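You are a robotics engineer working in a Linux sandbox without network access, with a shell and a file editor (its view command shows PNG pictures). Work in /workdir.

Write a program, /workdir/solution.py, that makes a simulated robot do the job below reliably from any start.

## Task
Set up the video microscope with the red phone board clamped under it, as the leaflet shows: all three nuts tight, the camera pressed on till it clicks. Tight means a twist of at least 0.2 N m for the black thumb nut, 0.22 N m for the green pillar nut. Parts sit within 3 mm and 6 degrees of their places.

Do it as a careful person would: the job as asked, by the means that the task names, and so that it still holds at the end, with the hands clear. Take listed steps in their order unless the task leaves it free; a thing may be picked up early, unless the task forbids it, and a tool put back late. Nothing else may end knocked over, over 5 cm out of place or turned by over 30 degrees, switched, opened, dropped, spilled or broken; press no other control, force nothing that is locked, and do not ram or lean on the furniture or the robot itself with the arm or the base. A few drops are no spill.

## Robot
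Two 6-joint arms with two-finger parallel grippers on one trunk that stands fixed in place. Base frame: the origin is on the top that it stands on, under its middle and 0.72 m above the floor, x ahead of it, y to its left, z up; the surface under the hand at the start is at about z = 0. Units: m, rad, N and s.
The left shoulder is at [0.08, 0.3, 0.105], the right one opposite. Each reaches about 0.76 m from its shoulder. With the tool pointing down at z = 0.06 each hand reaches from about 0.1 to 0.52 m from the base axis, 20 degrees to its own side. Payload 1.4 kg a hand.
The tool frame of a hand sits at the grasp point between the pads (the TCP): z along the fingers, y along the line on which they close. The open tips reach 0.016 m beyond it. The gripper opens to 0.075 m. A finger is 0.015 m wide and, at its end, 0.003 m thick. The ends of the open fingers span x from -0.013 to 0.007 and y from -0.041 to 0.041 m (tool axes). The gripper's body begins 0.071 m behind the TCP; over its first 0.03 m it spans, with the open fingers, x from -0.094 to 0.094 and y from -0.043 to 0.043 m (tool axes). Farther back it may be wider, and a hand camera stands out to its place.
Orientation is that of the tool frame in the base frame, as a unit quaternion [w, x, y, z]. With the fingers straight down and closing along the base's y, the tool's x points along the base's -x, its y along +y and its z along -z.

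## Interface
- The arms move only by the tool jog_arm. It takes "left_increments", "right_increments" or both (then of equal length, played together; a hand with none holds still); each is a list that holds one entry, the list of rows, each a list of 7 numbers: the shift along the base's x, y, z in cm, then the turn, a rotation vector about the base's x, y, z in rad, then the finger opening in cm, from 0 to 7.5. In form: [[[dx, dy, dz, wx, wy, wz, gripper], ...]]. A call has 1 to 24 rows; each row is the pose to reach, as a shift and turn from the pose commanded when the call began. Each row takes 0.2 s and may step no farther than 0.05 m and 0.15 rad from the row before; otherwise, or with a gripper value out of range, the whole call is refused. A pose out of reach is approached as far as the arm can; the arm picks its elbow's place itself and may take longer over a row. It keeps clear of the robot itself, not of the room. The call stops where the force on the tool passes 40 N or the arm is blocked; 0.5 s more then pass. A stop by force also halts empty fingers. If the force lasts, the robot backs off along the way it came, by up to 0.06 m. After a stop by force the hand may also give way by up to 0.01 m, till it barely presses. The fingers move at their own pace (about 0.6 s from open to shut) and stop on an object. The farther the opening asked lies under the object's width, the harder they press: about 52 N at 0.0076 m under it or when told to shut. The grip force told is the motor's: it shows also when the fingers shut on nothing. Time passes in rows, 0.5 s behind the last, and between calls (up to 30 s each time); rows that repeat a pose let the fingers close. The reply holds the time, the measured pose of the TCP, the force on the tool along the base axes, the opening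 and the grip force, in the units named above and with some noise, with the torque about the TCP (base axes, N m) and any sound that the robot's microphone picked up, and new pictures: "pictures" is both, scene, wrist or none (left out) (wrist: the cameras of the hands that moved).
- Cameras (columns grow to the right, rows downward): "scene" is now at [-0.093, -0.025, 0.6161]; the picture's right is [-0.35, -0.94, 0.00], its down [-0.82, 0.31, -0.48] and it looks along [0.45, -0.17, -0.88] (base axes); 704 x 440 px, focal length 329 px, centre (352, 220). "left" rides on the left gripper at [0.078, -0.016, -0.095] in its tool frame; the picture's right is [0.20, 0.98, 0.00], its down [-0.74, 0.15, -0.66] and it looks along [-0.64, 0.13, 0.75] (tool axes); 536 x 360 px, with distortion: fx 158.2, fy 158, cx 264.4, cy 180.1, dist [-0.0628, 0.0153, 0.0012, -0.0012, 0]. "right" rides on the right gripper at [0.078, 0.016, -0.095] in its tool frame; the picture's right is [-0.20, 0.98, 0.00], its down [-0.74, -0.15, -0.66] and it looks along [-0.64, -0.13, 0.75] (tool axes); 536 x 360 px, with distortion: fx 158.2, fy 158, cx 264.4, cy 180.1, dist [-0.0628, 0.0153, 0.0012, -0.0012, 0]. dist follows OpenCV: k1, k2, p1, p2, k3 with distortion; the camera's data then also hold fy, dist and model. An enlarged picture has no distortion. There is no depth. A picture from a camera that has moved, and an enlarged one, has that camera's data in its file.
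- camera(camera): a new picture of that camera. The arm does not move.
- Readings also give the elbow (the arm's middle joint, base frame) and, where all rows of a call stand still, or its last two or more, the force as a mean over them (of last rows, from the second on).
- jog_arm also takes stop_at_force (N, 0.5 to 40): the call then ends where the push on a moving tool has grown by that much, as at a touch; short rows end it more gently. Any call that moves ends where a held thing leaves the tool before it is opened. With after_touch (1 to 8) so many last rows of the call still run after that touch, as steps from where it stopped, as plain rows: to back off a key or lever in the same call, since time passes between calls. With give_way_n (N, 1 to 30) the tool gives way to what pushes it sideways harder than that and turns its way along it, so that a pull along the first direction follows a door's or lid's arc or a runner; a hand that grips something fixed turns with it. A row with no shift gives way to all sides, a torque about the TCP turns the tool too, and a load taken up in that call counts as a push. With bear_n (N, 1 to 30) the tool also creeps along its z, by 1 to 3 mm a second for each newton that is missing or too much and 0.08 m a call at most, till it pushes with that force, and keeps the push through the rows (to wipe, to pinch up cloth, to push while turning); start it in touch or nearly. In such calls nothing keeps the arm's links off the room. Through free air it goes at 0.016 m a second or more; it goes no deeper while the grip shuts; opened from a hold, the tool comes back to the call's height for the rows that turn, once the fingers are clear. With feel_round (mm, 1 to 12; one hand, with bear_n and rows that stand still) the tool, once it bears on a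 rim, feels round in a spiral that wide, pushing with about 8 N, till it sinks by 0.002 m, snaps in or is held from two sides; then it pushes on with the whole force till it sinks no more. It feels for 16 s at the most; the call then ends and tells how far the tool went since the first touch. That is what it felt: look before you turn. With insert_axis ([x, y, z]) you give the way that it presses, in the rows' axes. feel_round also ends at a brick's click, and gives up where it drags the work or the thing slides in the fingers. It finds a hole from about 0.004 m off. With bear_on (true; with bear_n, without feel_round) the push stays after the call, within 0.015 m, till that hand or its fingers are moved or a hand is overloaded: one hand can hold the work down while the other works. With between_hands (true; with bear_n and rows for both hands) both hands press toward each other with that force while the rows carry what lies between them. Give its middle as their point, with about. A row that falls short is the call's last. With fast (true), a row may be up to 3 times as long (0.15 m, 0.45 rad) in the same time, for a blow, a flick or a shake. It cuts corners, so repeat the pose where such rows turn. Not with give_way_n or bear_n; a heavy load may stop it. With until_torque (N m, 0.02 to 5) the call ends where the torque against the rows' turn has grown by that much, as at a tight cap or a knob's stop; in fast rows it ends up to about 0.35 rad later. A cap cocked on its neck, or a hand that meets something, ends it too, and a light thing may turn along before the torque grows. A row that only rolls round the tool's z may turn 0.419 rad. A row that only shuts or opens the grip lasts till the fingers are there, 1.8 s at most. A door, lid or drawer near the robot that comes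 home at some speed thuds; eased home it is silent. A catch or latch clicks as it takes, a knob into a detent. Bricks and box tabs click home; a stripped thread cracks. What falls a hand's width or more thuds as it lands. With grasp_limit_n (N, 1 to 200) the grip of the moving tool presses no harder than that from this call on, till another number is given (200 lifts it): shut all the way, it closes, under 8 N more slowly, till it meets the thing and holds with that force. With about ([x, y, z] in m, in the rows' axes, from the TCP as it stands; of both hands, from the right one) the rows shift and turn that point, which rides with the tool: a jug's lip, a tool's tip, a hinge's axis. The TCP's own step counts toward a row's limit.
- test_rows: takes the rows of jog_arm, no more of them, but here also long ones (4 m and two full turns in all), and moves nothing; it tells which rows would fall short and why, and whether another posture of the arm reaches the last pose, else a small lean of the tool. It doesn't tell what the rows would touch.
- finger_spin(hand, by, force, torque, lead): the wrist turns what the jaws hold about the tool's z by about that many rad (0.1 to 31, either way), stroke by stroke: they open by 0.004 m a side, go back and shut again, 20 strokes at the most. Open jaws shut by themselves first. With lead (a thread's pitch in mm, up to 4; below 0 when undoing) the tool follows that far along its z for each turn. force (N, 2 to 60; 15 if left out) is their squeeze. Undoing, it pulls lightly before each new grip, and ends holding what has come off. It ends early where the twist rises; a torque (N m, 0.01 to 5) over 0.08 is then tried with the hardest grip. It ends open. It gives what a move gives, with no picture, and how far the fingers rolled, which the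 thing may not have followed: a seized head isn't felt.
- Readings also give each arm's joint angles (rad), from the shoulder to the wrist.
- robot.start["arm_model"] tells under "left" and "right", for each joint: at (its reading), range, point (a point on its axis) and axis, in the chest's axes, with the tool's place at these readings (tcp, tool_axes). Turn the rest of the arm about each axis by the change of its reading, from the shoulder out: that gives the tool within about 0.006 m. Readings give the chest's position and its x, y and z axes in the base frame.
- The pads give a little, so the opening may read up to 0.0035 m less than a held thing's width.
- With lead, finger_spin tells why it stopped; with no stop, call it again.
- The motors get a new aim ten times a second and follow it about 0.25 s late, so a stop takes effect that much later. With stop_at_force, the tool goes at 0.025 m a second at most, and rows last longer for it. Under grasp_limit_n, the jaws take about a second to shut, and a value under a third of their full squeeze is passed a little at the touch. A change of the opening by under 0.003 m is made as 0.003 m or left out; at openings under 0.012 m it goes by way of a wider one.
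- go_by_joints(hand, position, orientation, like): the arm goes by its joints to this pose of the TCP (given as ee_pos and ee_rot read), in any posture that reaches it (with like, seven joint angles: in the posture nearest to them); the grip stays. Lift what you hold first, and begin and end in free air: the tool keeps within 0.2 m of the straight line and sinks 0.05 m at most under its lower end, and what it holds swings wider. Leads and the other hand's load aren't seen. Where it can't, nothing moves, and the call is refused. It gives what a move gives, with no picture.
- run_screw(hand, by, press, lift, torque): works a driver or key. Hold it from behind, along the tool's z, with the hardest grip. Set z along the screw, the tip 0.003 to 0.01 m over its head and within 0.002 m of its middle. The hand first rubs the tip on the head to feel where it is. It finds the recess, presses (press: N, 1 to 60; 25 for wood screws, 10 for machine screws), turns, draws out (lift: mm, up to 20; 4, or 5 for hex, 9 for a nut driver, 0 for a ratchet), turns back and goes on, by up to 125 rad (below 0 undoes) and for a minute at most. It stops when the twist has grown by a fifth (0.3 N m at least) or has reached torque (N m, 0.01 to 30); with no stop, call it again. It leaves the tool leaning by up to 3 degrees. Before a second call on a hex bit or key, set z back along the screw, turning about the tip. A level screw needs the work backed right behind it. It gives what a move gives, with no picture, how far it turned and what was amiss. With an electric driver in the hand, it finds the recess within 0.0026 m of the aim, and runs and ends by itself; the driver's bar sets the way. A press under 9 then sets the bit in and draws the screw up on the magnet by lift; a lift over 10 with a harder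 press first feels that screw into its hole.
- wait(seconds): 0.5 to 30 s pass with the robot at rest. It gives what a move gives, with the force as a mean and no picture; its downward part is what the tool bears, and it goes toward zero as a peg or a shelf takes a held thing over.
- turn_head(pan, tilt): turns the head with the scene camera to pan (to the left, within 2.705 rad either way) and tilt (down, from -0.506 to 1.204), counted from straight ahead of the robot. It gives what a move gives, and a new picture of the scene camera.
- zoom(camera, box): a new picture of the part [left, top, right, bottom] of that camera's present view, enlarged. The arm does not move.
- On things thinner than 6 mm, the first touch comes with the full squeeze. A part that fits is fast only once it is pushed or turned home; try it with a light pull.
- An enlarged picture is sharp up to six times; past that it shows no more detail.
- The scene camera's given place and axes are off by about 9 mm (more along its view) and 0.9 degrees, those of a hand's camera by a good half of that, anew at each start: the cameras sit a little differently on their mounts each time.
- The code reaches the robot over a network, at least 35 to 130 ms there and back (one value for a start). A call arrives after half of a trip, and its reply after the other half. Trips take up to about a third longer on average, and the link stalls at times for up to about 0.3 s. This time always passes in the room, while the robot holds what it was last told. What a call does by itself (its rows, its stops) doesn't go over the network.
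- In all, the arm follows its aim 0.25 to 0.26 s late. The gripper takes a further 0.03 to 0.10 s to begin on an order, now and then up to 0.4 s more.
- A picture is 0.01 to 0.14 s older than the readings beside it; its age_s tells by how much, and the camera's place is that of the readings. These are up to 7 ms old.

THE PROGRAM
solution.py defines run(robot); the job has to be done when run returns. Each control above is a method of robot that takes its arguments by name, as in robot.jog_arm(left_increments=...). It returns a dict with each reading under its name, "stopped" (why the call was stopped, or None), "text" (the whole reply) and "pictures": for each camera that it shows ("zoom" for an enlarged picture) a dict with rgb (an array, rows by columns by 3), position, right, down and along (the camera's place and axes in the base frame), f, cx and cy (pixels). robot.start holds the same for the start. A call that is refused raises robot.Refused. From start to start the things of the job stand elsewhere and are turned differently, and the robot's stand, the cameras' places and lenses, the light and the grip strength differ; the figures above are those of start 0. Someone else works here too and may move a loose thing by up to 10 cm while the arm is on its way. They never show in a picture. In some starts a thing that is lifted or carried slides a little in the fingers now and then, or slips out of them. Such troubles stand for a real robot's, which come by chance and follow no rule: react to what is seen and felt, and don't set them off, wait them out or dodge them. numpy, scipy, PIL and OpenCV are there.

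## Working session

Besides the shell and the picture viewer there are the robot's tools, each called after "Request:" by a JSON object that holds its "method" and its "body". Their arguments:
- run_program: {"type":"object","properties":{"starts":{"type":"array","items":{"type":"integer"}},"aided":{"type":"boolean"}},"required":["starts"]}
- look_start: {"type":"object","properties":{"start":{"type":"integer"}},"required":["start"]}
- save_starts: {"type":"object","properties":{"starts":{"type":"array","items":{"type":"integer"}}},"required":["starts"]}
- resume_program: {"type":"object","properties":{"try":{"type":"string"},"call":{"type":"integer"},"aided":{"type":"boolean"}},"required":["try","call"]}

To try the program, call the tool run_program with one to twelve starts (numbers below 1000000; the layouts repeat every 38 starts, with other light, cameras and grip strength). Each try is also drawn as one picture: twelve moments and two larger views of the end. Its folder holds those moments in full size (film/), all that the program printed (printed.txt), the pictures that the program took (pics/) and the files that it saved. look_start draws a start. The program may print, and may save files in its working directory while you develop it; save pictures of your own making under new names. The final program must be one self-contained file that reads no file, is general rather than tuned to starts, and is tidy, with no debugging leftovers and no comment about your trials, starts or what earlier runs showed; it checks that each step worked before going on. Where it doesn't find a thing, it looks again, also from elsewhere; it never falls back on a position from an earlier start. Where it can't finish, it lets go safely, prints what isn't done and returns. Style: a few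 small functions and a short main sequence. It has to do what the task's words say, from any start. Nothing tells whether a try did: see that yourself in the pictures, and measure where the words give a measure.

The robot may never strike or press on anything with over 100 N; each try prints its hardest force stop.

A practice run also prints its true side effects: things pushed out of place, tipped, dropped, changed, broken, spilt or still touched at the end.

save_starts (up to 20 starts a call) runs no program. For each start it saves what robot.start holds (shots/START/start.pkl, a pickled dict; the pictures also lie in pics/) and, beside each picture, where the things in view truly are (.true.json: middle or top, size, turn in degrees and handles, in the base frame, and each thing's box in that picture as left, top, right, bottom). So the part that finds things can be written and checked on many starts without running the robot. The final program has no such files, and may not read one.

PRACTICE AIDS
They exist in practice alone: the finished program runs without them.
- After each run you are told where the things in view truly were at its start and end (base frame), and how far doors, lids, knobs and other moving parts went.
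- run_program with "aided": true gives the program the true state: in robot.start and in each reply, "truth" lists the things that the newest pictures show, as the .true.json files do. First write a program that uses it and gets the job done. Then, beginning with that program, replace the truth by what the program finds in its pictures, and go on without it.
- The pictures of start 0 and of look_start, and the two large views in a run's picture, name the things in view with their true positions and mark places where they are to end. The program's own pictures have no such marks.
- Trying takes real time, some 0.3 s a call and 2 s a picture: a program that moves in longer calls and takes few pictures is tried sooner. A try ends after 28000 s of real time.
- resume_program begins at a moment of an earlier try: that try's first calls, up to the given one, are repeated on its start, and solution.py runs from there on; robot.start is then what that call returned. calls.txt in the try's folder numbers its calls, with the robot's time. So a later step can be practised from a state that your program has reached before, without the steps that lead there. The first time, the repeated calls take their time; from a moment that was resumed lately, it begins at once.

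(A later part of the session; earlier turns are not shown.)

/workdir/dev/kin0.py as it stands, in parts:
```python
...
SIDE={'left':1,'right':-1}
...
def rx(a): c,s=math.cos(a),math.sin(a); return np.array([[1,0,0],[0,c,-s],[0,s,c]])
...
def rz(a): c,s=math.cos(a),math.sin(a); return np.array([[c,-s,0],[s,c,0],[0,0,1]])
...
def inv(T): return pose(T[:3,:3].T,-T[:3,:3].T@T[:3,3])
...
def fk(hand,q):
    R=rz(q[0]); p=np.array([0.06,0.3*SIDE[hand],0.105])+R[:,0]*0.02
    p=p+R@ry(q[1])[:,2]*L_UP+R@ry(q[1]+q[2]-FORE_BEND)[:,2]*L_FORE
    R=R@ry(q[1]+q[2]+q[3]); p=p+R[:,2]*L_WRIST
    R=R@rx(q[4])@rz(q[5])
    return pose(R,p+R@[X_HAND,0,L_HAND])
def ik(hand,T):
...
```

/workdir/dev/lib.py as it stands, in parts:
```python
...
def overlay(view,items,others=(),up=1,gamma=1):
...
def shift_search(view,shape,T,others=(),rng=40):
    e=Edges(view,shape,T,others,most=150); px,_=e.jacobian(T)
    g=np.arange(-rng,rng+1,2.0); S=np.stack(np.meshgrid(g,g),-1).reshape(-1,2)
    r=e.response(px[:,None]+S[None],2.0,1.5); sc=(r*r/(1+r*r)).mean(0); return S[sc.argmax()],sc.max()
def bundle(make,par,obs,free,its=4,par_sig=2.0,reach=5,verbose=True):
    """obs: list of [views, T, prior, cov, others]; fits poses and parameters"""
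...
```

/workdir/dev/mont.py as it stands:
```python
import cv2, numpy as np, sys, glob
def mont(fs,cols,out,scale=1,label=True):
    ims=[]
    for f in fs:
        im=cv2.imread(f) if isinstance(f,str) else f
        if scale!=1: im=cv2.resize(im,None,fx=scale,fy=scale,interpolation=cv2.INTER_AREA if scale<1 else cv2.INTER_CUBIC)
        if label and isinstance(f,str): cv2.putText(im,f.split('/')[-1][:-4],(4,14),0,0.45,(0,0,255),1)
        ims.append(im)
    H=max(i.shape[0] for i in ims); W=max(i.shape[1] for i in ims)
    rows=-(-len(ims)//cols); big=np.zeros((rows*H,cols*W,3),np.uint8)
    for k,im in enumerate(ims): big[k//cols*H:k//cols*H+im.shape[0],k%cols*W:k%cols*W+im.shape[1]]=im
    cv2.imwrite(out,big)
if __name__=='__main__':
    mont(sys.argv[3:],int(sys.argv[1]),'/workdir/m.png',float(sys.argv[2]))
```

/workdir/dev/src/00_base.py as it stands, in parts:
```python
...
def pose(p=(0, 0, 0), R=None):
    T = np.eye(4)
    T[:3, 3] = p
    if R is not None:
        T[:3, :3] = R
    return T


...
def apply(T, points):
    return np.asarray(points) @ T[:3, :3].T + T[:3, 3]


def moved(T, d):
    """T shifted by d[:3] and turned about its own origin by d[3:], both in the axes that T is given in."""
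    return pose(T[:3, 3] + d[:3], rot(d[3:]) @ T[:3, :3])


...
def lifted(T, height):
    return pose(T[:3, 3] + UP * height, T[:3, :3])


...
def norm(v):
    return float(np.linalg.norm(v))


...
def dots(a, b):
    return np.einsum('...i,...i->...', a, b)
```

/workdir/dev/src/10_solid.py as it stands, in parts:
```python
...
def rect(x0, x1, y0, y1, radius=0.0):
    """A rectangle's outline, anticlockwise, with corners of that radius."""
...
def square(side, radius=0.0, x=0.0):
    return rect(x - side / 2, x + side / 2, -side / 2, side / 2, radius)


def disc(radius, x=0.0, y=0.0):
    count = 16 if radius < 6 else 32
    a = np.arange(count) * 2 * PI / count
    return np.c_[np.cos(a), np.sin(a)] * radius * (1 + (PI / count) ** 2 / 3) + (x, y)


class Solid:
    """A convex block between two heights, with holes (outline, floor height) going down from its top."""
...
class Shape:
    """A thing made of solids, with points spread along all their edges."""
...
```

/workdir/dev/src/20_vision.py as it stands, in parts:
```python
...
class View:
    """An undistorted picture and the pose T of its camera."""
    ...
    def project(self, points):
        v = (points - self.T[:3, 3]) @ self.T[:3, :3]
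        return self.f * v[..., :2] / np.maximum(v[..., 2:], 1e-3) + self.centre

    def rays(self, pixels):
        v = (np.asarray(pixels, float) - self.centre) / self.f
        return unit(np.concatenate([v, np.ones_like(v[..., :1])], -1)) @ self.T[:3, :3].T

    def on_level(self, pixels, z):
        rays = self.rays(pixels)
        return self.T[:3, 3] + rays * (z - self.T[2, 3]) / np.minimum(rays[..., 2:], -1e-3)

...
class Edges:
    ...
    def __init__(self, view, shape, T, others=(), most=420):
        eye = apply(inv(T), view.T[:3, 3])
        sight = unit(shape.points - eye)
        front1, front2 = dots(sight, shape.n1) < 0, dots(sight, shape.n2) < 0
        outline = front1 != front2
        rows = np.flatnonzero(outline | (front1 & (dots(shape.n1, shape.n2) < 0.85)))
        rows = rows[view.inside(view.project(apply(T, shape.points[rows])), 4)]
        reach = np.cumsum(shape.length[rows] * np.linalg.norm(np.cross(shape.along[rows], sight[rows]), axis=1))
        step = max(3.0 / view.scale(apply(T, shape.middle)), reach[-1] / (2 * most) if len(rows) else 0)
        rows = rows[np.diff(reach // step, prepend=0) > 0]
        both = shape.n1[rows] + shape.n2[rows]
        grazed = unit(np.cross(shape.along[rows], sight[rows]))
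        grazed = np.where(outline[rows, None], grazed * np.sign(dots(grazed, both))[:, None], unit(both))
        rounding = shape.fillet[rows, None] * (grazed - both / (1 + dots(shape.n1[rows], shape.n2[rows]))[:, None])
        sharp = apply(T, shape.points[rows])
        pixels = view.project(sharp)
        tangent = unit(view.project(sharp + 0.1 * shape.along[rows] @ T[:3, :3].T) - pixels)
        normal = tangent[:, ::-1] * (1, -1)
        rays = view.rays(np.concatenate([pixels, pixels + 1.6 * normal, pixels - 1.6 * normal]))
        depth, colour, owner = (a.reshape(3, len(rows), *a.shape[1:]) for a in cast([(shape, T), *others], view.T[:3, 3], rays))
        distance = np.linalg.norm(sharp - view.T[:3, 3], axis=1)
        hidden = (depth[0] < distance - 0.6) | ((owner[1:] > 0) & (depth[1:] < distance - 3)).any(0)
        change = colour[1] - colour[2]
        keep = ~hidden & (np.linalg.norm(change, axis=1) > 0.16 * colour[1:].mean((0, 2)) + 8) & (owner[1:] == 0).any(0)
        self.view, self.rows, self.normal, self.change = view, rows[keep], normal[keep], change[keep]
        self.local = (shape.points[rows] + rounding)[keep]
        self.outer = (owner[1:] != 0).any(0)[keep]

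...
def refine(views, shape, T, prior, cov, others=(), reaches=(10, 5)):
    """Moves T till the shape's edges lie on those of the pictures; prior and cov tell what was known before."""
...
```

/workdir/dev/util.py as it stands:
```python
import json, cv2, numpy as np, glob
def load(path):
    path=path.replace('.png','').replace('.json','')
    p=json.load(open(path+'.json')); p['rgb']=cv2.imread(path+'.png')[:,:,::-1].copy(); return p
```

View /workdir/m.png

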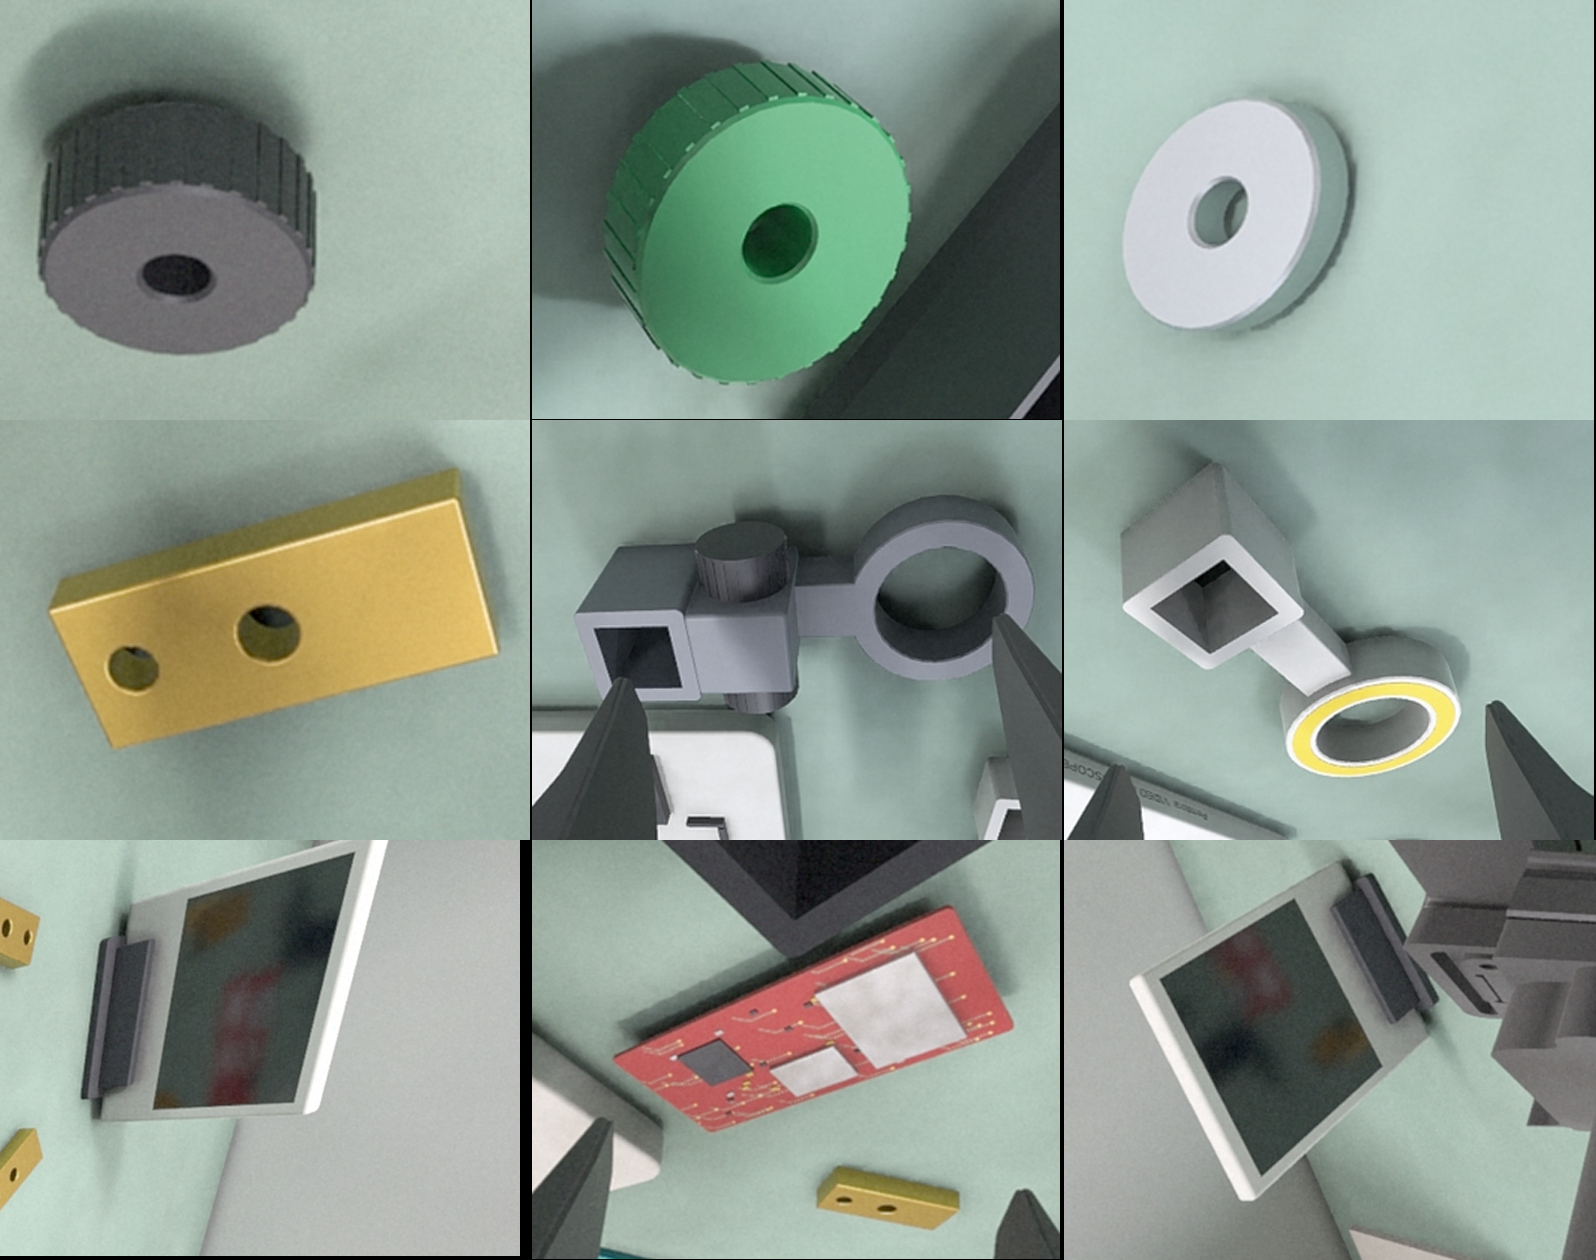

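```bash
cd /workdir; cat > dev/shapes_par.py <<'EOF'
# parametric shapes for measuring (dev only)
WHITE,BLACK,STEEL=(228,230,230),(66,66,73),(175,178,182)
GOLD,GREY,TEAL=(195,160,55),(118,125,145),(50,160,175)
def stand(p):
    S=[Solid(rect(p['x0'],p['x1'],-p['hy'],p['hy'],p['r']),0,p['h'],WHITE,fillet=p['fil'])]
    h=p['h']
    for sy in (1,-1):
        for sx in (1,-1):
            S+=[Solid(rect(sx*p['lx0'],sx*p['lx1'],sy*p['lya'],sy*p['ly1']),h,h+p['lh'],BLACK,fillet=0.3),
                Solid(rect(sx*p['lxa'],sx*p['lx1'],sy*p['ly0'],sy*p['ly1']),h,h+p['lh'],BLACK,fillet=0.3)]
        t=h+p['bh']
        S+=[Solid(rect(-p['bx'],p['bx'],sy*p['by0'],sy*p['by1']),h,t,BLACK,fillet=0.3),
            Solid(disc(p['sr'],0,sy*p['sy']),t,p['st']-1.2,STEEL),Solid(disc(p['sr'],0,sy*p['sy']),p['st']-1.2,p['st'],(240,240,240),top=disc(p['sr']-1,0,sy*p['sy'])),
            Solid(disc(p['dr'],0,sy*p['dy']),t,p['dt']-1.2,STEEL),Solid(disc(p['dr'],0,sy*p['dy']),p['dt']-1.2,p['dt'],(240,240,240),top=disc(p['dr']-1,0,sy*p['dy']))]
    px=p['px']
    S+=[Solid(square(p['pw'],0,px),h,p['p1'],(235,238,242)),Solid(square(p['pw'],0,px),p['p1'],p['p2'],(200,203,210),top=square(p['pt'],0,px)),
        Solid(disc(p['tr'],px),p['p2'],p['top']-1.3,STEEL),Solid(disc(p['tr'],px),p['top']-1.3,p['top'],(200,200,205),top=disc(p['tr']-1,px))]
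    return Shape(S)
def cradle(p):
    S=[Solid(rect(-p['hx'],p['hx'],-p['hy'],p['hy'],p['r']),0,p['h'],TEAL,fillet=0.3)]
    for sx in (1,-1):
        for sy in (1,-1):
            S+=[Solid(rect(sx*p['x0'],sx*p['x1'],sy*p['ya'],sy*p['y1']),p['h'],p['t'],TEAL,fillet=0.2),Solid(rect(sx*p['xa'],sx*p['x1'],sy*p['y0'],sy*p['y1']),p['h'],p['t'],TEAL,fillet=0.2)]
    return Shape(S)
def board(p):
    h=p['h']
    return Shape([Solid(rect(-p['hx'],p['hx'],-p['hy'],p['hy'],1.5),0,h,(170,55,60),fillet=0.2),
      Solid(rect(p['ax0'],p['ax1'],p['ay0'],p['ay1']),h,p['t'],(205,205,210)),Solid(rect(p['bx0'],p['bx1'],p['by0'],p['by1']),h,p['t'],(205,205,210)),
      Solid(rect(p['cx0'],p['cx1'],p['cy0'],p['cy1']),h,p['ct'],BLACK)])
def clamp(p): return Shape([Solid(rect(-p['hx'],p['hx'],p['y0'],p['y1']),0,p['h'],GOLD,holes=[(disc(p['r']),0),(disc(p['r2'],0,p['d']),0)],fillet=0.3)])
def ring(colour): return lambda p: Shape([Solid(disc(p['R']),0,p['h'],colour,holes=[(disc(p['r']),0)],fillet=0.3)])
def sl(p,h,colour): return Solid(square(p['w'],p['r']),0,h,colour,holes=[(square(p['hole']),0)],fillet=0.1)
def sleeve(colour): return lambda p: Shape([sl(p,p['h'],colour)])
def lamp(p):
    x=-p['d']
    return Shape([sl(p,p['h'],WHITE),Solid(rect(x+p['R']-2,-15,-p['ay'],p['ay']),p['a0'],p['a1'],WHITE,fillet=0.8),
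      Solid(disc(p['R'],x),0,p['rh'],WHITE,holes=[(disc(p['ri'],x),0)],fillet=0.5),Solid(disc(p['Y'],x),p['rh'],p['rh']+0.2,(235,215,95),holes=[(disc(p['yi'],x),p['rh'])])])
def focus(p):
    x=-p['d']
    return Shape([sl(p,p['h'],GREY),Solid(rect(p['bx'],-15,-p['by'],p['by']),p['b0'],p['b1'],GREY,fillet=1.5),Solid(rect(x+p['R']-3,p['bx'],-p['ay'],p['ay']),0,p['a1'],GREY,fillet=0.5),
      Solid(disc(p['R'],x),0,p['rh'],GREY,holes=[(disc(p['ri'],x),0)],fillet=0.1),Solid(disc(p['kr']),-p['ky'],p['ky'],BLACK,at=pose((p['kx'],0,p['kz']),rx(PI/2)))])
def bracket(p):
    C=(55,54,60)
    return Shape([sl(p,p['h'],C),Solid(rect(-p['nx'],p['nx'],p['y0'],-15),p['n0'],p['n1'],C,fillet=0.5),
      Solid(rect(-p['bx'],p['bx'],p['y1'],p['y0']),0,p['bh'],C,holes=[(rect(-p['sx'],p['sx'],p['s1'],p['s0']),p['floor'])],fillet=0.3)])
def lens(p):
    C=(60,58,66)
    return Shape([Solid(disc(p['r0']),0,p['z0'],C),Solid(disc(p['r1']),p['z0'],p['z1'],C),Solid(disc(p['r1']),p['z1'],p['z1']+p['band'],(250,255,255)),Solid(disc(p['r1']),p['z1']+p['band'],p['z2'],C,fillet=0.3),
      Solid(disc(p['r2']),p['z2'],p['z3'],C),Solid(disc(p['r2']),p['z3'],p['top'],(200,203,210),top=disc(p['r3'])),Solid(disc(p['r4']),p['top'],p['top']+0.1,(45,55,125))])
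def camera(p):
    C=(35,85,190)
    return Shape([Solid(disc(p['R']),0,p['z0'],C),Solid(disc(p['R']),p['z0'],p['z0']+p['band'],(250,255,255)),Solid(disc(p['R']),p['z0']+p['band'],p['z1'],C),Solid(disc(p['R']),p['z1'],p['top'],C,top=disc(p['r1'])),Solid(disc(p['r2']),p['top'],p['top']+0.1,(80,80,88))])
def monitor(p):
    return Shape([Solid(rect(-p['hx'],p['hx'],-p['hy'],p['hy']),0,p['h'],WHITE,fillet=p['fil']),Solid(rect(-p['hx']-0.2,-p['hx'],-p['sy'],p['sy']),p['s0'],p['s1'],(55,65,62))])
def holder(p):
    return Shape([Solid(rect(-p['hx'],p['hx'],-p['hy'],p['hy'],2),0,4,BLACK,fillet=0.4)]+[Solid(rect(s*p['w0'],s*p['w1'],-p['wy'],p['wy']),4,p['wh'],BLACK,fillet=0.4) for s in (1,-1)])
SL=dict(w=30,r=2,hole=21)
PAR={'stand':(stand,dict(x0=-55,x1=105,hy=100,r=10,h=15,fil=1.5,lx0=29,lx1=31.4,lya=40.5,lxa=16.6,ly0=52.8,ly1=55.4,lh=5,bh=7,bx=10,by0=57.1,by1=90,sr=3,sy=66,st=45.5,dr=2.5,dy=83.2,dt=31,px=83,pw=20,p1=171,p2=176,pt=14,tr=4,top=198)),
'cradle':(cradle,dict(hx=28,hy=52,r=2,h=4,t=7,x0=21,x1=23,xa=13,y0=47,y1=49,ya=39)),
'board':(board,dict(hx=20,hy=46,h=3,t=4,ct=3.8,ax0=-14,ax1=16,ay0=12.5,ay1=36.2,bx0=3,bx1=15.3,by0=-11.7,by1=6.8,cx0=-13.2,cx1=0.5,cy0=-29.7,cy1=-15.9)),
'clamp':(clamp,dict(hx=10,y0=-26,y1=23,h=8,r=3.6,r2=3,d=17)),
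'nut':(ring(BLACK),dict(R=13.1,r=3.4,h=15)),'green':(ring((40,140,72)),dict(R=17,r=4.4,h=15)),'washer':(ring((195,198,208)),dict(R=16,r=4.6,h=5)),
'long':(sleeve((60,60,66)),dict(SL,h=55)),'short':(sleeve((210,110,55)),dict(SL,h=20)),
'lamp':(lamp,dict(SL,h=22,d=83,R=29,ri=19,rh=14,Y=27,yi=21,ay=8,a0=0,a1=12)),
'focus':(focus,dict(SL,h=40,d=83,R=26,ri=18.7,rh=16,bx=-42,by=13,b0=0,b1=36,ay=9,a1=16,kr=11,ky=25,kx=-29,kz=20)),
'bracket':(bracket,dict(SL,h=24,nx=8,n0=0,n1=20,y0=-26,y1=-143,bx=11,bh=24,sx=7.7,s0=-29,s1=-140,floor=5)),
'lens':(lens,dict(r0=18,z0=30,r1=22,z1=62,band=2,z2=72,r2=12,z3=83,top=86,r3=10,r4=9)),
'camera':(camera,dict(R=22,z0=22,band=1.2,z1=35,top=40,r1=18,r2=11)),
'monitor':(monitor,dict(hx=7,hy=55,h=78,fil=2,sy=49,s0=20,s1=73)),
'holder':(holder,dict(hx=18,hy=40,w0=7.7,w1=11,wy=35,wh=16))}
# truth frame -> part frame: (yaw added, middle in part frame)
TRUTH={'teal board cradle':('cradle',90,(0,0)),'red phone board':('board',90,(0,0)),'gold board clamp':('clamp',-90,(0,-1.5)),'black thumb nut':('nut',0,(0,0)),'green pillar nut':('green',0,(0,0)),
'thick silver washer':('washer',0,(0,0)),'long black spacer':('long',0,(0,0)),'short orange spacer':('short',0,(0,0)),'white ring lamp':('lamp',90,(-48.5,0)),'grey focus arm':('focus',90,(-47,0)),
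'black monitor bracket':('bracket',90,(0,-64)),'black zoom lens':('lens',0,(0,0)),'blue microscope camera':('camera',0,(0,0)),'small white monitor':('monitor',90,(0,0)),'microscope base':('stand',90,(25,0))}
def truth_pose(t):
    n,dy,m=TRUTH[t['name']]; R=rz(math.radians(t['yaw']+dy)); p=1000*np.array(t['centre'],float); p[2]=1000*t['foot_top_z'][0]
    return n,pose(p-R@[m[0],m[1],0],R)
EOF
cat > dev/t_parts.py <<'EOF'
exec(open('/workdir/dev/lib.py').read()); exec(open('/workdir/dev/shapes_par.py').read())
log=pickle.load(open('runs/009_start0/log.pkl','rb'))
TR={}
for t in json.load(open('shots/0/pics/000_scene.true.json'))['things']:
    if t['name'] in TRUTH: n,T=truth_pose(t); TR.setdefault(n,[]).append(T)
TR['green']=[pose([217,-459,0])]; TR['holder']=[lifted(TR['monitor'][0],-4)]
S=pose([277,-85,0]); sh=stand(PAR['stand'][1])
sv=[View(load(f'runs/005_start0/pics/{n:03d}_zoom')) for n in range(7,21)]
T=pose([276.5,-97,0]); f=refine(sv[:5],sh,T,T,np.diag([10,10,10,.05,.05,.05])**2,reaches=(14,10,5)); print(f.score,gap(S,f.T))
for v in sv: v.T=S@inv(f.T)@v.T
CAL={'right':([-9.93,12.12,-19.28,31.14,-10.22,-61.08],[-0.54,-4.71,6.88,6.14,-6.52,-0.14]),'left':([-20.94,8.86,-0.32,-2.15,-44.66,49.79],[-3.89,-1.25,-3.57,-1.47,-2.36,1.82])}
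wv=[]
for l in log:
    v=View(l['pic']); Tr=l['T'].copy(); Tr[:3,3]*=1000; M=inv(Tr)@v.told; h=l['hand']
    v.T=fk(h,ik(h,Tr)+np.array(CAL[h][0])/1000)@moved(M,np.array(CAL[h][1])*[1,1,1,1e-3,1e-3,1e-3]); wv.append(v)
USE={'cradle':([10,11],[2,4,7,8,11,24],'hy'),'board':([12,13],[54,55,56,57],'hy'),'clamp':([12,13],[58,59,60,61],'y0'),'nut':([14],[66,67,68,69],'h'),'green':([18],[39,41],'R'),'washer':([20,10],[50,51,52,53],'R'),
'long':([14],[62,63,64,65],'w'),'short':([15],[70,71,72],'w'),'lamp':([16],[27,28,29,30],'d'),'focus':([17],[31,32,33],'d'),'bracket':([18],[],'y1'),'lens':([20],[],'top'),'camera':([20],[44,46],'R'),'monitor':([19],[75,76],'hy'),'holder':([19,13],[75,76],'')}
ims=[]
for n in (sys.argv[1:] or USE):
    s,w,fix=USE[n]; make,par=PAR[n]; sh=make(par); T0=TR[n][-1] if n=='clamp' else TR[n][0]; obs=[]
    oth=lambda T:[(monitor(PAR['monitor'][1]),lifted(T,4))] if n=='holder' else [(holder(PAR['holder'][1]),lifted(T,-4))] if n=='monitor' else []
    for v in [sv[i-7] for i in s]+[wv[i] for i in w]:
        sft,sc=shift_search(v,sh,T0,oth(T0),rng=40); c=apply(T0,sh.middle); T=T0.copy(); T[:3,3]+=v.on_level(v.project(c)+sft,c[2])-c
        cov=np.diag([3,3,1.0,.004,.004,.03])**2
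        f=refine([v],sh,T,T,cov,oth(T),reaches=(12,8)); obs.append([[v],f.T,T,cov,oth(f.T)])
    print(n,end=': '); par=bundle(make,par,obs,[k for k in par if k!=fix],its=6,reach=7,par_sig=1.5)
    for o in obs[:1]+obs[-1:][:len(obs)>1]:
        v=o[0][0]; sh=make(par); im=overlay(v,[(sh,o[1])],o[4],gamma=0.7); u=v.project(apply(o[1],sh.corners)); lo=np.maximum(u.min(0)-10,0).astype(int); hi=(u.max(0)+10).astype(int)
        im=im[lo[1]:hi[1],lo[0]:hi[0]]; k=min(310/im.shape[1],260/im.shape[0]); ims.append(cv2.resize(im,None,fx=k,fy=k,interpolation=cv2.INTER_AREA if k<1 else cv2.INTER_LINEAR))
mont(ims,5,'m.png')
EOF
python3 dev/t_parts.py
```

```text
0.789805204840692 [ -5.17 -11.38   5.86  -0.01   0.    -0.02]
cradle: hx=28.18 r=3.29(0.3) h=4.50(0.1) t=7.20(0.1) x0=20.43(0.1) x1=23.52(0.1) xa=13.23(0.1) y0=46.54(0.1) y1=49.51 ya=39.28(0.2) | scores [0.71 0.72 0.99 0.99 0.99 1.   1.   1.  ]
board: hx=19.96 h=5.38 t=6.39(0.1) ct=5.48(0.1) ax0=-14.29 ax1=15.27 ay0=12.06 ay1=35.78 bx0=2.70 bx1=15.31 by0=-11.91 by1=6.78 cx0=-12.88 cx1=1.38 cy0=-30.15 cy1=-15.90 | scores [0.93 0.93 0.89 0.86 0.92 0.88]
clamp: hx=9.84 y1=22.61(0.1) h=7.94 r=3.12 r2=2.93 d=15.77(0.1) | scores [0.97 0.98 0.84 0.87 0.88 0.81]
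nut: R=13.27 r=3.32 | scores [0.81 0.71 0.73 0.78 0.79]
green: r=4.29 h=14.45(0.1) | scores [0.81 0.49 0.76]
washer: r=4.49 h=5.85 | scores [0.9  0.98 0.73 0.77 0.61 0.9 ]
long: r=1.94 hole=20.49 h=54.97(0.2) | scores [1.   0.96 0.89 0.89 0.99]
short: r=2.05(0.1) hole=20.50 h=20.07(0.1) | scores [0.88 0.94 0.86 0.85]
lamp: w=29.84 r=2.16(0.2) hole=20.38 h=25.55(0.2) R=28.93 ri=18.83 rh=19.32(0.1) Y=26.90 yi=20.90 ay=8.00 a0=0.00(1.5) a1=15.29(0.2) | scores [0.93 0.94 0.91 0.9  0.98]
focus: w=30.10(0.1) r=2.09(0.3) hole=20.32 h=39.94(0.2) R=25.80 ri=18.39 rh=17.97(0.2) bx=-41.90 by=13.06 b0=-0.05(0.4) b1=39.79(0.2) ay=8.94 a1=18.00(0.2) kr=12.13 ky=24.98 kx=-28.91 kz=21.71(0.2) | scores [0.73 0.69 0.6  0.64]
bracket: w=30.14(0.1) r=2.07(0.4) hole=20.68(0.2) h=23.58(0.2) nx=8.19(0.1) n0=-0.04(0.5) n1=23.52(0.3) y0=-25.62(0.2) bx=10.63 bh=23.64(0.2) sx=8.96 s0=-27.67(0.2) s1=-138.72(0.2) floor=5.00(1.5) | scores [0.81]
lens: r0=17.63(0.1) z0=34.60(0.4) r1=22.08 z1=66.14(0.3) band=2.65(0.1) z2=74.82(0.3) r2=12.54(0.2) z3=83.81(0.4) r3=9.85(0.3) r4=9.93(0.3) | scores [0.92]
camera: z0=22.59(0.1) band=1.43 z1=35.37(0.2) top=39.59(0.2) r1=19.05 r2=11.94 | scores [0.57 0.52 0.55]
monitor: hx=7.65 h=77.85(0.2) fil=2.00(1.5) sy=48.86 s0=23.66(0.1) s1=73.51(0.2) | scores [0.93 0.94 0.94]
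holder: hx=17.95(0.8) hy=40.08(0.1) w0=9.49(0.8) w1=9.75(0.8) wy=34.77(0.1) wh=17.28(0.1) | scores [0.95 0.96 0.88 0.98]
```

View /workdir/m.png

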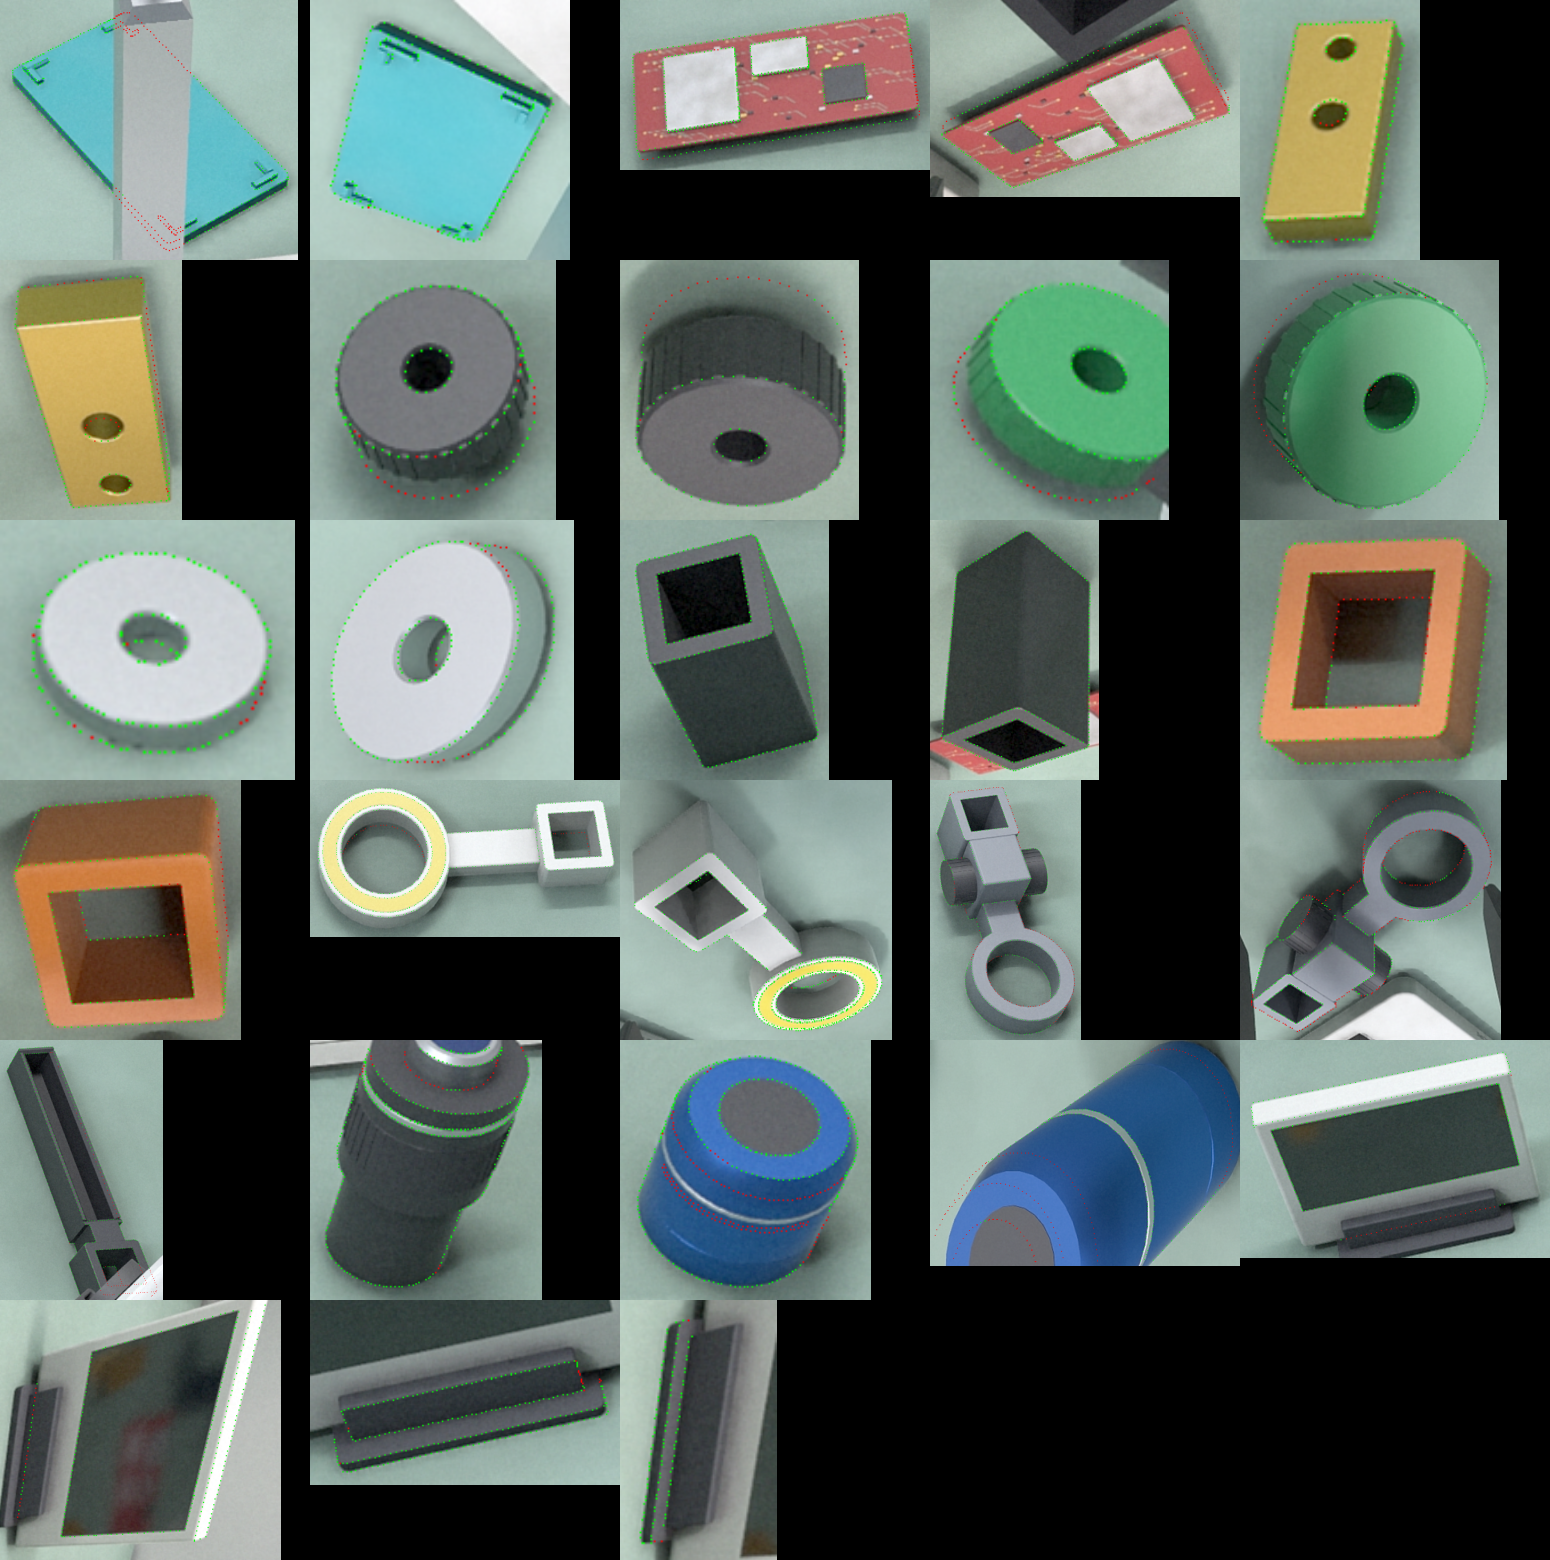

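```bash
cd /workdir; python3 - <<'EOF'
import re
s=open('dev/src/20_vision.py').read()
s=s.replace("""        rows = np.flatnonzero(outline | (front1 & (dots(shape.n1, shape.n2) < 0.85)))
""","""        clear = (shape.points[:, 2] > 0.2) | (T[2, 3] > 9.5)        # a contact shadow blurs the foot of what rests
        rows = np.flatnonzero(clear & (outline | (front1 & (dots(shape.n1, shape.n2) < 0.85))))
""")
open('dev/src/20_vision.py','w').write(s)
s=open('dev/shapes_par.py').read()
s=s.replace("def sl(p","def nut(colour): return lambda p: Shape([Solid(disc(p['R']),p['z'],p['h'],colour,holes=[(disc(p['r']),0)],fillet=0.3),Solid(disc(p['hub']),0,p['z'],colour)])\ndef sl(p")
s=s.replace("'nut':(ring(BLACK),dict(R=13.1,r=3.4,h=15)),'green':(ring((40,140,72)),dict(R=17,r=4.4,h=15))","'nut':(nut(BLACK),dict(R=13.1,r=3.3,h=15,z=4,hub=8)),'green':(nut((40,140,72)),dict(R=17.1,r=4.3,h=15,z=4,hub=11))")
s=s.replace("SL=dict(w=30,r=2,hole=21)","SL=dict(w=30,r=2,hole=20.5)").replace("R=29,ri=19,rh=14,Y=27,yi=21,ay=8,a0=0,a1=12","R=29,ri=19,rh=16,Y=27,yi=21,ay=8,a0=0,a1=12")
s=s.replace("R=26,ri=18.7,rh=16,bx=-42,by=13,b0=0,b1=36,ay=9,a1=16,kr=11,ky=25,kx=-29,kz=20","R=26,ri=18.4,rh=18,bx=-42,by=13,b0=0,b1=40,ay=9,a1=18,kr=12,ky=25,kx=-29,kz=22")
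s=s.replace("r0=18,z0=30,r1=22,z1=62,band=2,z2=72,r2=12,z3=83,top=86,r3=10,r4=9","r0=18,z0=33,r1=22,z1=66,band=2.5,z2=75,r2=12.5,z3=84,top=86,r3=10,r4=9")
s=s.replace("R=22,z0=22,band=1.2,z1=35,top=40,r1=18,r2=11","R=22,z0=22.5,band=1.4,z1=36,top=40,r1=19,r2=12").replace("n1=20,y0=-26,y1=-143,bx=11,bh=24,sx=7.7,s0=-29,s1=-140","n1=24,y0=-26,y1=-143,bx=10.6,bh=24,sx=7.7,s0=-29,s1=-140")
s=s.replace("s0=20,s1=73","s0=23.5,s1=73.5").replace("x0=21,x1=23,xa=13,y0=47,y1=49,ya=39","x0=20.5,x1=23.5,xa=13,y0=46.5,y1=49.5,ya=39").replace("r=3.6,r2=3,d=17","r=3.3,r2=2.9,d=17")
open('dev/shapes_par.py','w').write(s)
s=open('dev/t_parts.py').read()
s=s.replace("if k!=fix]","if k not in (fix,'h','top','a0','b0','n0','hub','floor','fil')]").replace("[44,46]","[44]")
s=s.replace("mont(ims,5,'m.png')","mont(ims,4,'m.png')").replace("k=min(310/im.shape[1],260/im.shape[0])","k=min(390/im.shape[1],330/im.shape[0])").replace("obs[:1]+obs[-1:][:len(obs)>1]:","(obs[:1]+obs[-1:][:len(obs)>1] if n in ('nut','green','clamp','bracket','lens') else []):")
open('dev/t_parts.py','w').write(s)
EOF
python3 dev/t_parts.py
```

```text
0.7940564533869081 [ -5.18 -11.38   5.87  -0.01   0.    -0.02]
cradle: hx=28.28 r=3.28(0.3) t=6.70 x0=20.51(0.1) x1=23.57(0.1) xa=13.27(0.1) y0=46.55(0.1) y1=49.57 ya=39.25(0.2) | scores [0.7  0.7  0.99 0.98 0.99 0.99 0.99 0.99]
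board: hx=19.97 t=3.95 ct=3.08(0.1) ax0=-14.30 ax1=15.33 ay0=12.04 ay1=35.79 bx0=2.72 bx1=15.38 by0=-11.98 by1=6.75 cx0=-12.89 cx1=1.40 cy0=-30.25 cy1=-15.97 | scores [0.96 0.97 0.97 0.97 0.98 0.95]
clamp: hx=9.87 y1=22.67(0.1) r=3.11 r2=2.94 d=15.81(0.1) | scores [0.97 0.98 0.86 0.93 0.93 0.93]
nut: R=13.16 r=3.31 z=5.73(0.1) | scores [0.9  0.88 0.79 0.9  0.86]
green: r=4.25 z=4.27(0.2) | scores [0.78 0.15 0.77]
washer: r=4.91 | scores [0.98 0.99 0.98 0.98 0.86 0.92]
long: r=1.76(0.1) hole=20.51 | scores [1.   0.95 0.87 0.87 0.99]
short: r=2.09(0.1) hole=20.48 | scores [0.95 0.95 0.93 0.92]
lamp: w=29.93 r=2.21(0.2) hole=20.46 R=28.95 ri=18.86 rh=15.86(0.2) Y=26.92 yi=20.91 ay=8.02 a1=11.76(0.1) | scores [1.   1.   0.97 0.95 1.  ]
focus: w=30.08(0.1) r=2.06(0.3) hole=20.31 R=25.74 ri=18.40 rh=18.06(0.3) bx=-41.91 by=13.06 b1=39.93(0.2) ay=8.88 a1=18.10(0.2) kr=12.12 ky=24.97 kx=-28.91(0.1) kz=21.82(0.2) | scores [0.71 0.75 0.63 0.7 ]
bracket: w=29.99(0.2) r=2.18(0.4) hole=20.51(0.2) nx=8.15(0.1) n1=24.06(0.3) y0=-26.04(0.3) bx=9.80 bh=22.27(0.2) sx=7.70 s0=-28.32(0.2) s1=-138.92(0.2) | scores [0.77]
lens: r0=17.54(0.1) z0=35.53(0.6) r1=22.05 z1=66.84(0.4) band=2.63(0.1) z2=75.52(0.4) r2=12.38(0.2) z3=84.31(0.5) r3=9.36(0.5) r4=9.29(0.4) | scores [0.92]
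camera: z0=26.14 band=1.49 z1=35.84 r1=18.95 r2=11.96 | scores [0.8  0.81]
monitor: hx=7.66 sy=48.82 s0=23.89(0.1) s1=73.67 | scores [0.99 1.   1.  ]
holder: hx=18.17(0.8) hy=40.20(0.1) w0=9.48(0.8) w1=9.74(0.8) wy=34.76(0.1) wh=17.26(0.1) | scores [0.96 0.96 0.93 0.96]
```

View /workdir/m.png

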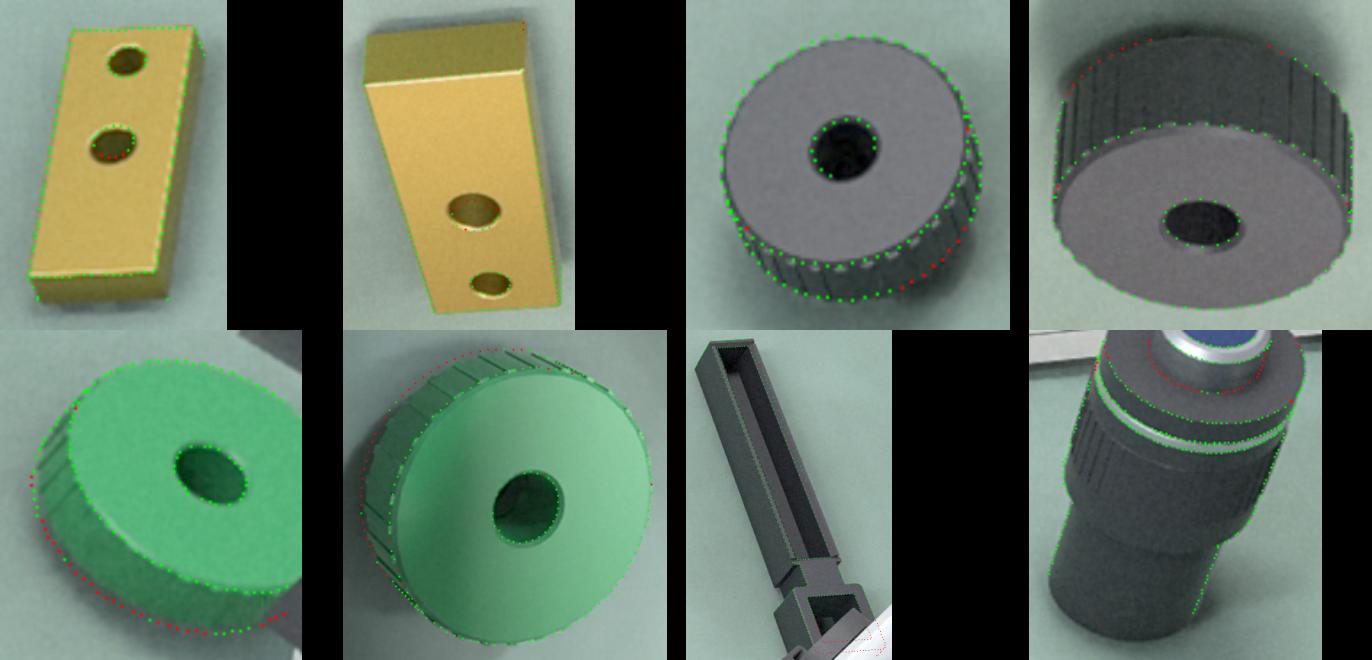

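```bash
cd /workdir
cat >> dev/shapes_par.py <<'EOF'
def fingers(p,w=75):
    S=[]
    lv=[(p['z0'],p['xb0'],p['i0'],p['o0'],p['xf0']),(p['z1'],p['xb1'],p['i1'],p['o1'],p['xf1']),(p['z2'],p['xb2'],p['i2'],p['o2'],p['xf2'])]
    for s in (1,-1):
        r=[rect(xb,xf,s*(w/2+i),s*(w/2+o)) for z,xb,i,o,xf in lv]
        for k in range(2): S.append(Solid(r[k],lv[k][0]+100,lv[k+1][0]+100,(50,50,54),top=r[k+1],fillet=0.5,at=pose((0,0,-100))))
    return Shape(S)
PAR['fingers']=(fingers,dict(z0=-45,xb0=-52,i0=2.5,o0=19,xf0=7,z1=-17,xb1=-26,i1=1.2,o1=7.5,xf1=7,z2=8.5,xb2=-4,i2=0,o2=2.2,xf2=7))
EOF
cat > dev/t_fing.py <<'EOF'
exec(open('/workdir/dev/lib.py').read()); exec(open('/workdir/dev/shapes_par.py').read())
def rp(h,r):
    w,x,y,z=r[h+'_ee_rot']; return pose(1000*np.array(r[h+'_ee_pos']),Rotation.from_quat([x,y,z,w]).as_matrix())
make,par=PAR['fingers']; sh=make(par); cov=np.diag([4,4,4,.005,.005,.005])**2; T0=pose((0,0,200)); obs=[]
def add(vs):
    best=None
    for dz in (-6,0,6):
        T=lifted(T0,dz); v=vs[0]; s,sc=shift_search(v,sh,T,rng=int(v.f/12)); c=T[:3,3]; d=np.linalg.norm(c-v.T[:3,3]); T[:3,3]=v.T[:3,3]+d*v.rays(v.project(c)+s)
        f=refine(vs,sh,T,T0,cov,reaches=(8,6,4))
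        if best is None or f.score>best.score: best=f
    obs.append([vs,best.T,T0,cov,()])
log=pickle.load(open('runs/009_start0/log.pkl','rb'))
for ids in ((22,23,24,25,26),(14,15,17,19,54,55,62,63)):
    vs=[]
    for i in ids:
        v=View(log[i]['pic']); Tr=log[i]['T'].copy(); Tr[:3,3]*=1000; v.T=T0@inv(Tr)@v.told; vs.append(v)
    add(vs)
for s in range(20):
    d=pickle.load(open(f'shots/{s}/start.pkl','rb'))
    for h in SIDE:
        v=View(d['pictures'][h]); v.T=T0@inv(rp(h,d))@v.told; add([v])
for rep in range(2):
    par=bundle(make,par,obs,[k for k in par if k not in('i2','z0','xf0','xf1','xf2')],its=5,reach=4,par_sig=3)
    G=np.array([gap(T0,o[1]) for o in obs]); print(G[:2]); print(G[2::2].mean(0),G[3::2].mean(0),G[2:].std(0)*[1,1,1,1e3,1e3,1e3])
mont([overlay(obs[i][0][j],[(make(par),obs[i][1])],up=1.5,gamma=0.6) for i,j in ((0,3),(1,0))],2,'m.png')
EOF
python3 dev/t_fing.py
```

```text
xb0=-49.09(0.2) i0=1.94 o0=18.28 z1=-14.88(0.2) xb1=-22.58(0.2) i1=0.17 o1=6.73 z2=6.99(0.1) xb2=-4.55(0.2) o2=3.35 | scores [0.6  0.82 0.64 0.56 0.55 0.67 0.64 0.63 0.62 0.63 0.63 0.65 0.63 0.6  0.64 0.64 0.57 0.56 0.64 0.58 0.64 0.64 0.63 0.62 0.49 0.64 0.45 0.62 0.62 0.66 0.67 0.59 0.43
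 0.64 0.6  0.58 0.64 0.65 0.67 0.6  0.45 0.64]
[[-1.    4.39  6.32 -0.02  0.   -0.01]
 [ 3.22  0.36 11.83  0.01  0.   -0.01]]
[-0.44  1.01  8.85 -0.   -0.    0.  ] [-2.53  0.3   9.2  -0.    0.   -0.  ] [4.71 3.82 4.38 5.37 2.98 3.79]
xb0=-48.21(0.2) i0=1.74 o0=18.09 z1=-12.69(0.2) xb1=-20.00(0.2) i1=-0.05 o1=6.17 z2=6.83(0.1) xb2=-4.29(0.2) o2=3.44 | scores [0.59 0.8  0.63 0.53 0.53 0.67 0.62 0.64 0.6  0.64 0.64 0.64 0.62 0.58 0.64 0.64 0.57 0.55 0.64 0.57 0.65 0.64 0.64 0.63 0.49 0.65 0.46 0.61 0.62 0.64 0.67 0.59 0.42
 0.63 0.59 0.59 0.64 0.65 0.67 0.6  0.45 0.64]
[[-1.07  4.35  6.43 -0.02 -0.   -0.01]
 [ 3.19  0.32 12.    0.01  0.01 -0.01]]
[-0.44  0.95  8.76 -0.   -0.    0.  ] [-2.58  0.32  9.46 -0.    0.   -0.  ] [4.71 3.82 4.27 5.35 2.94 3.74]
```

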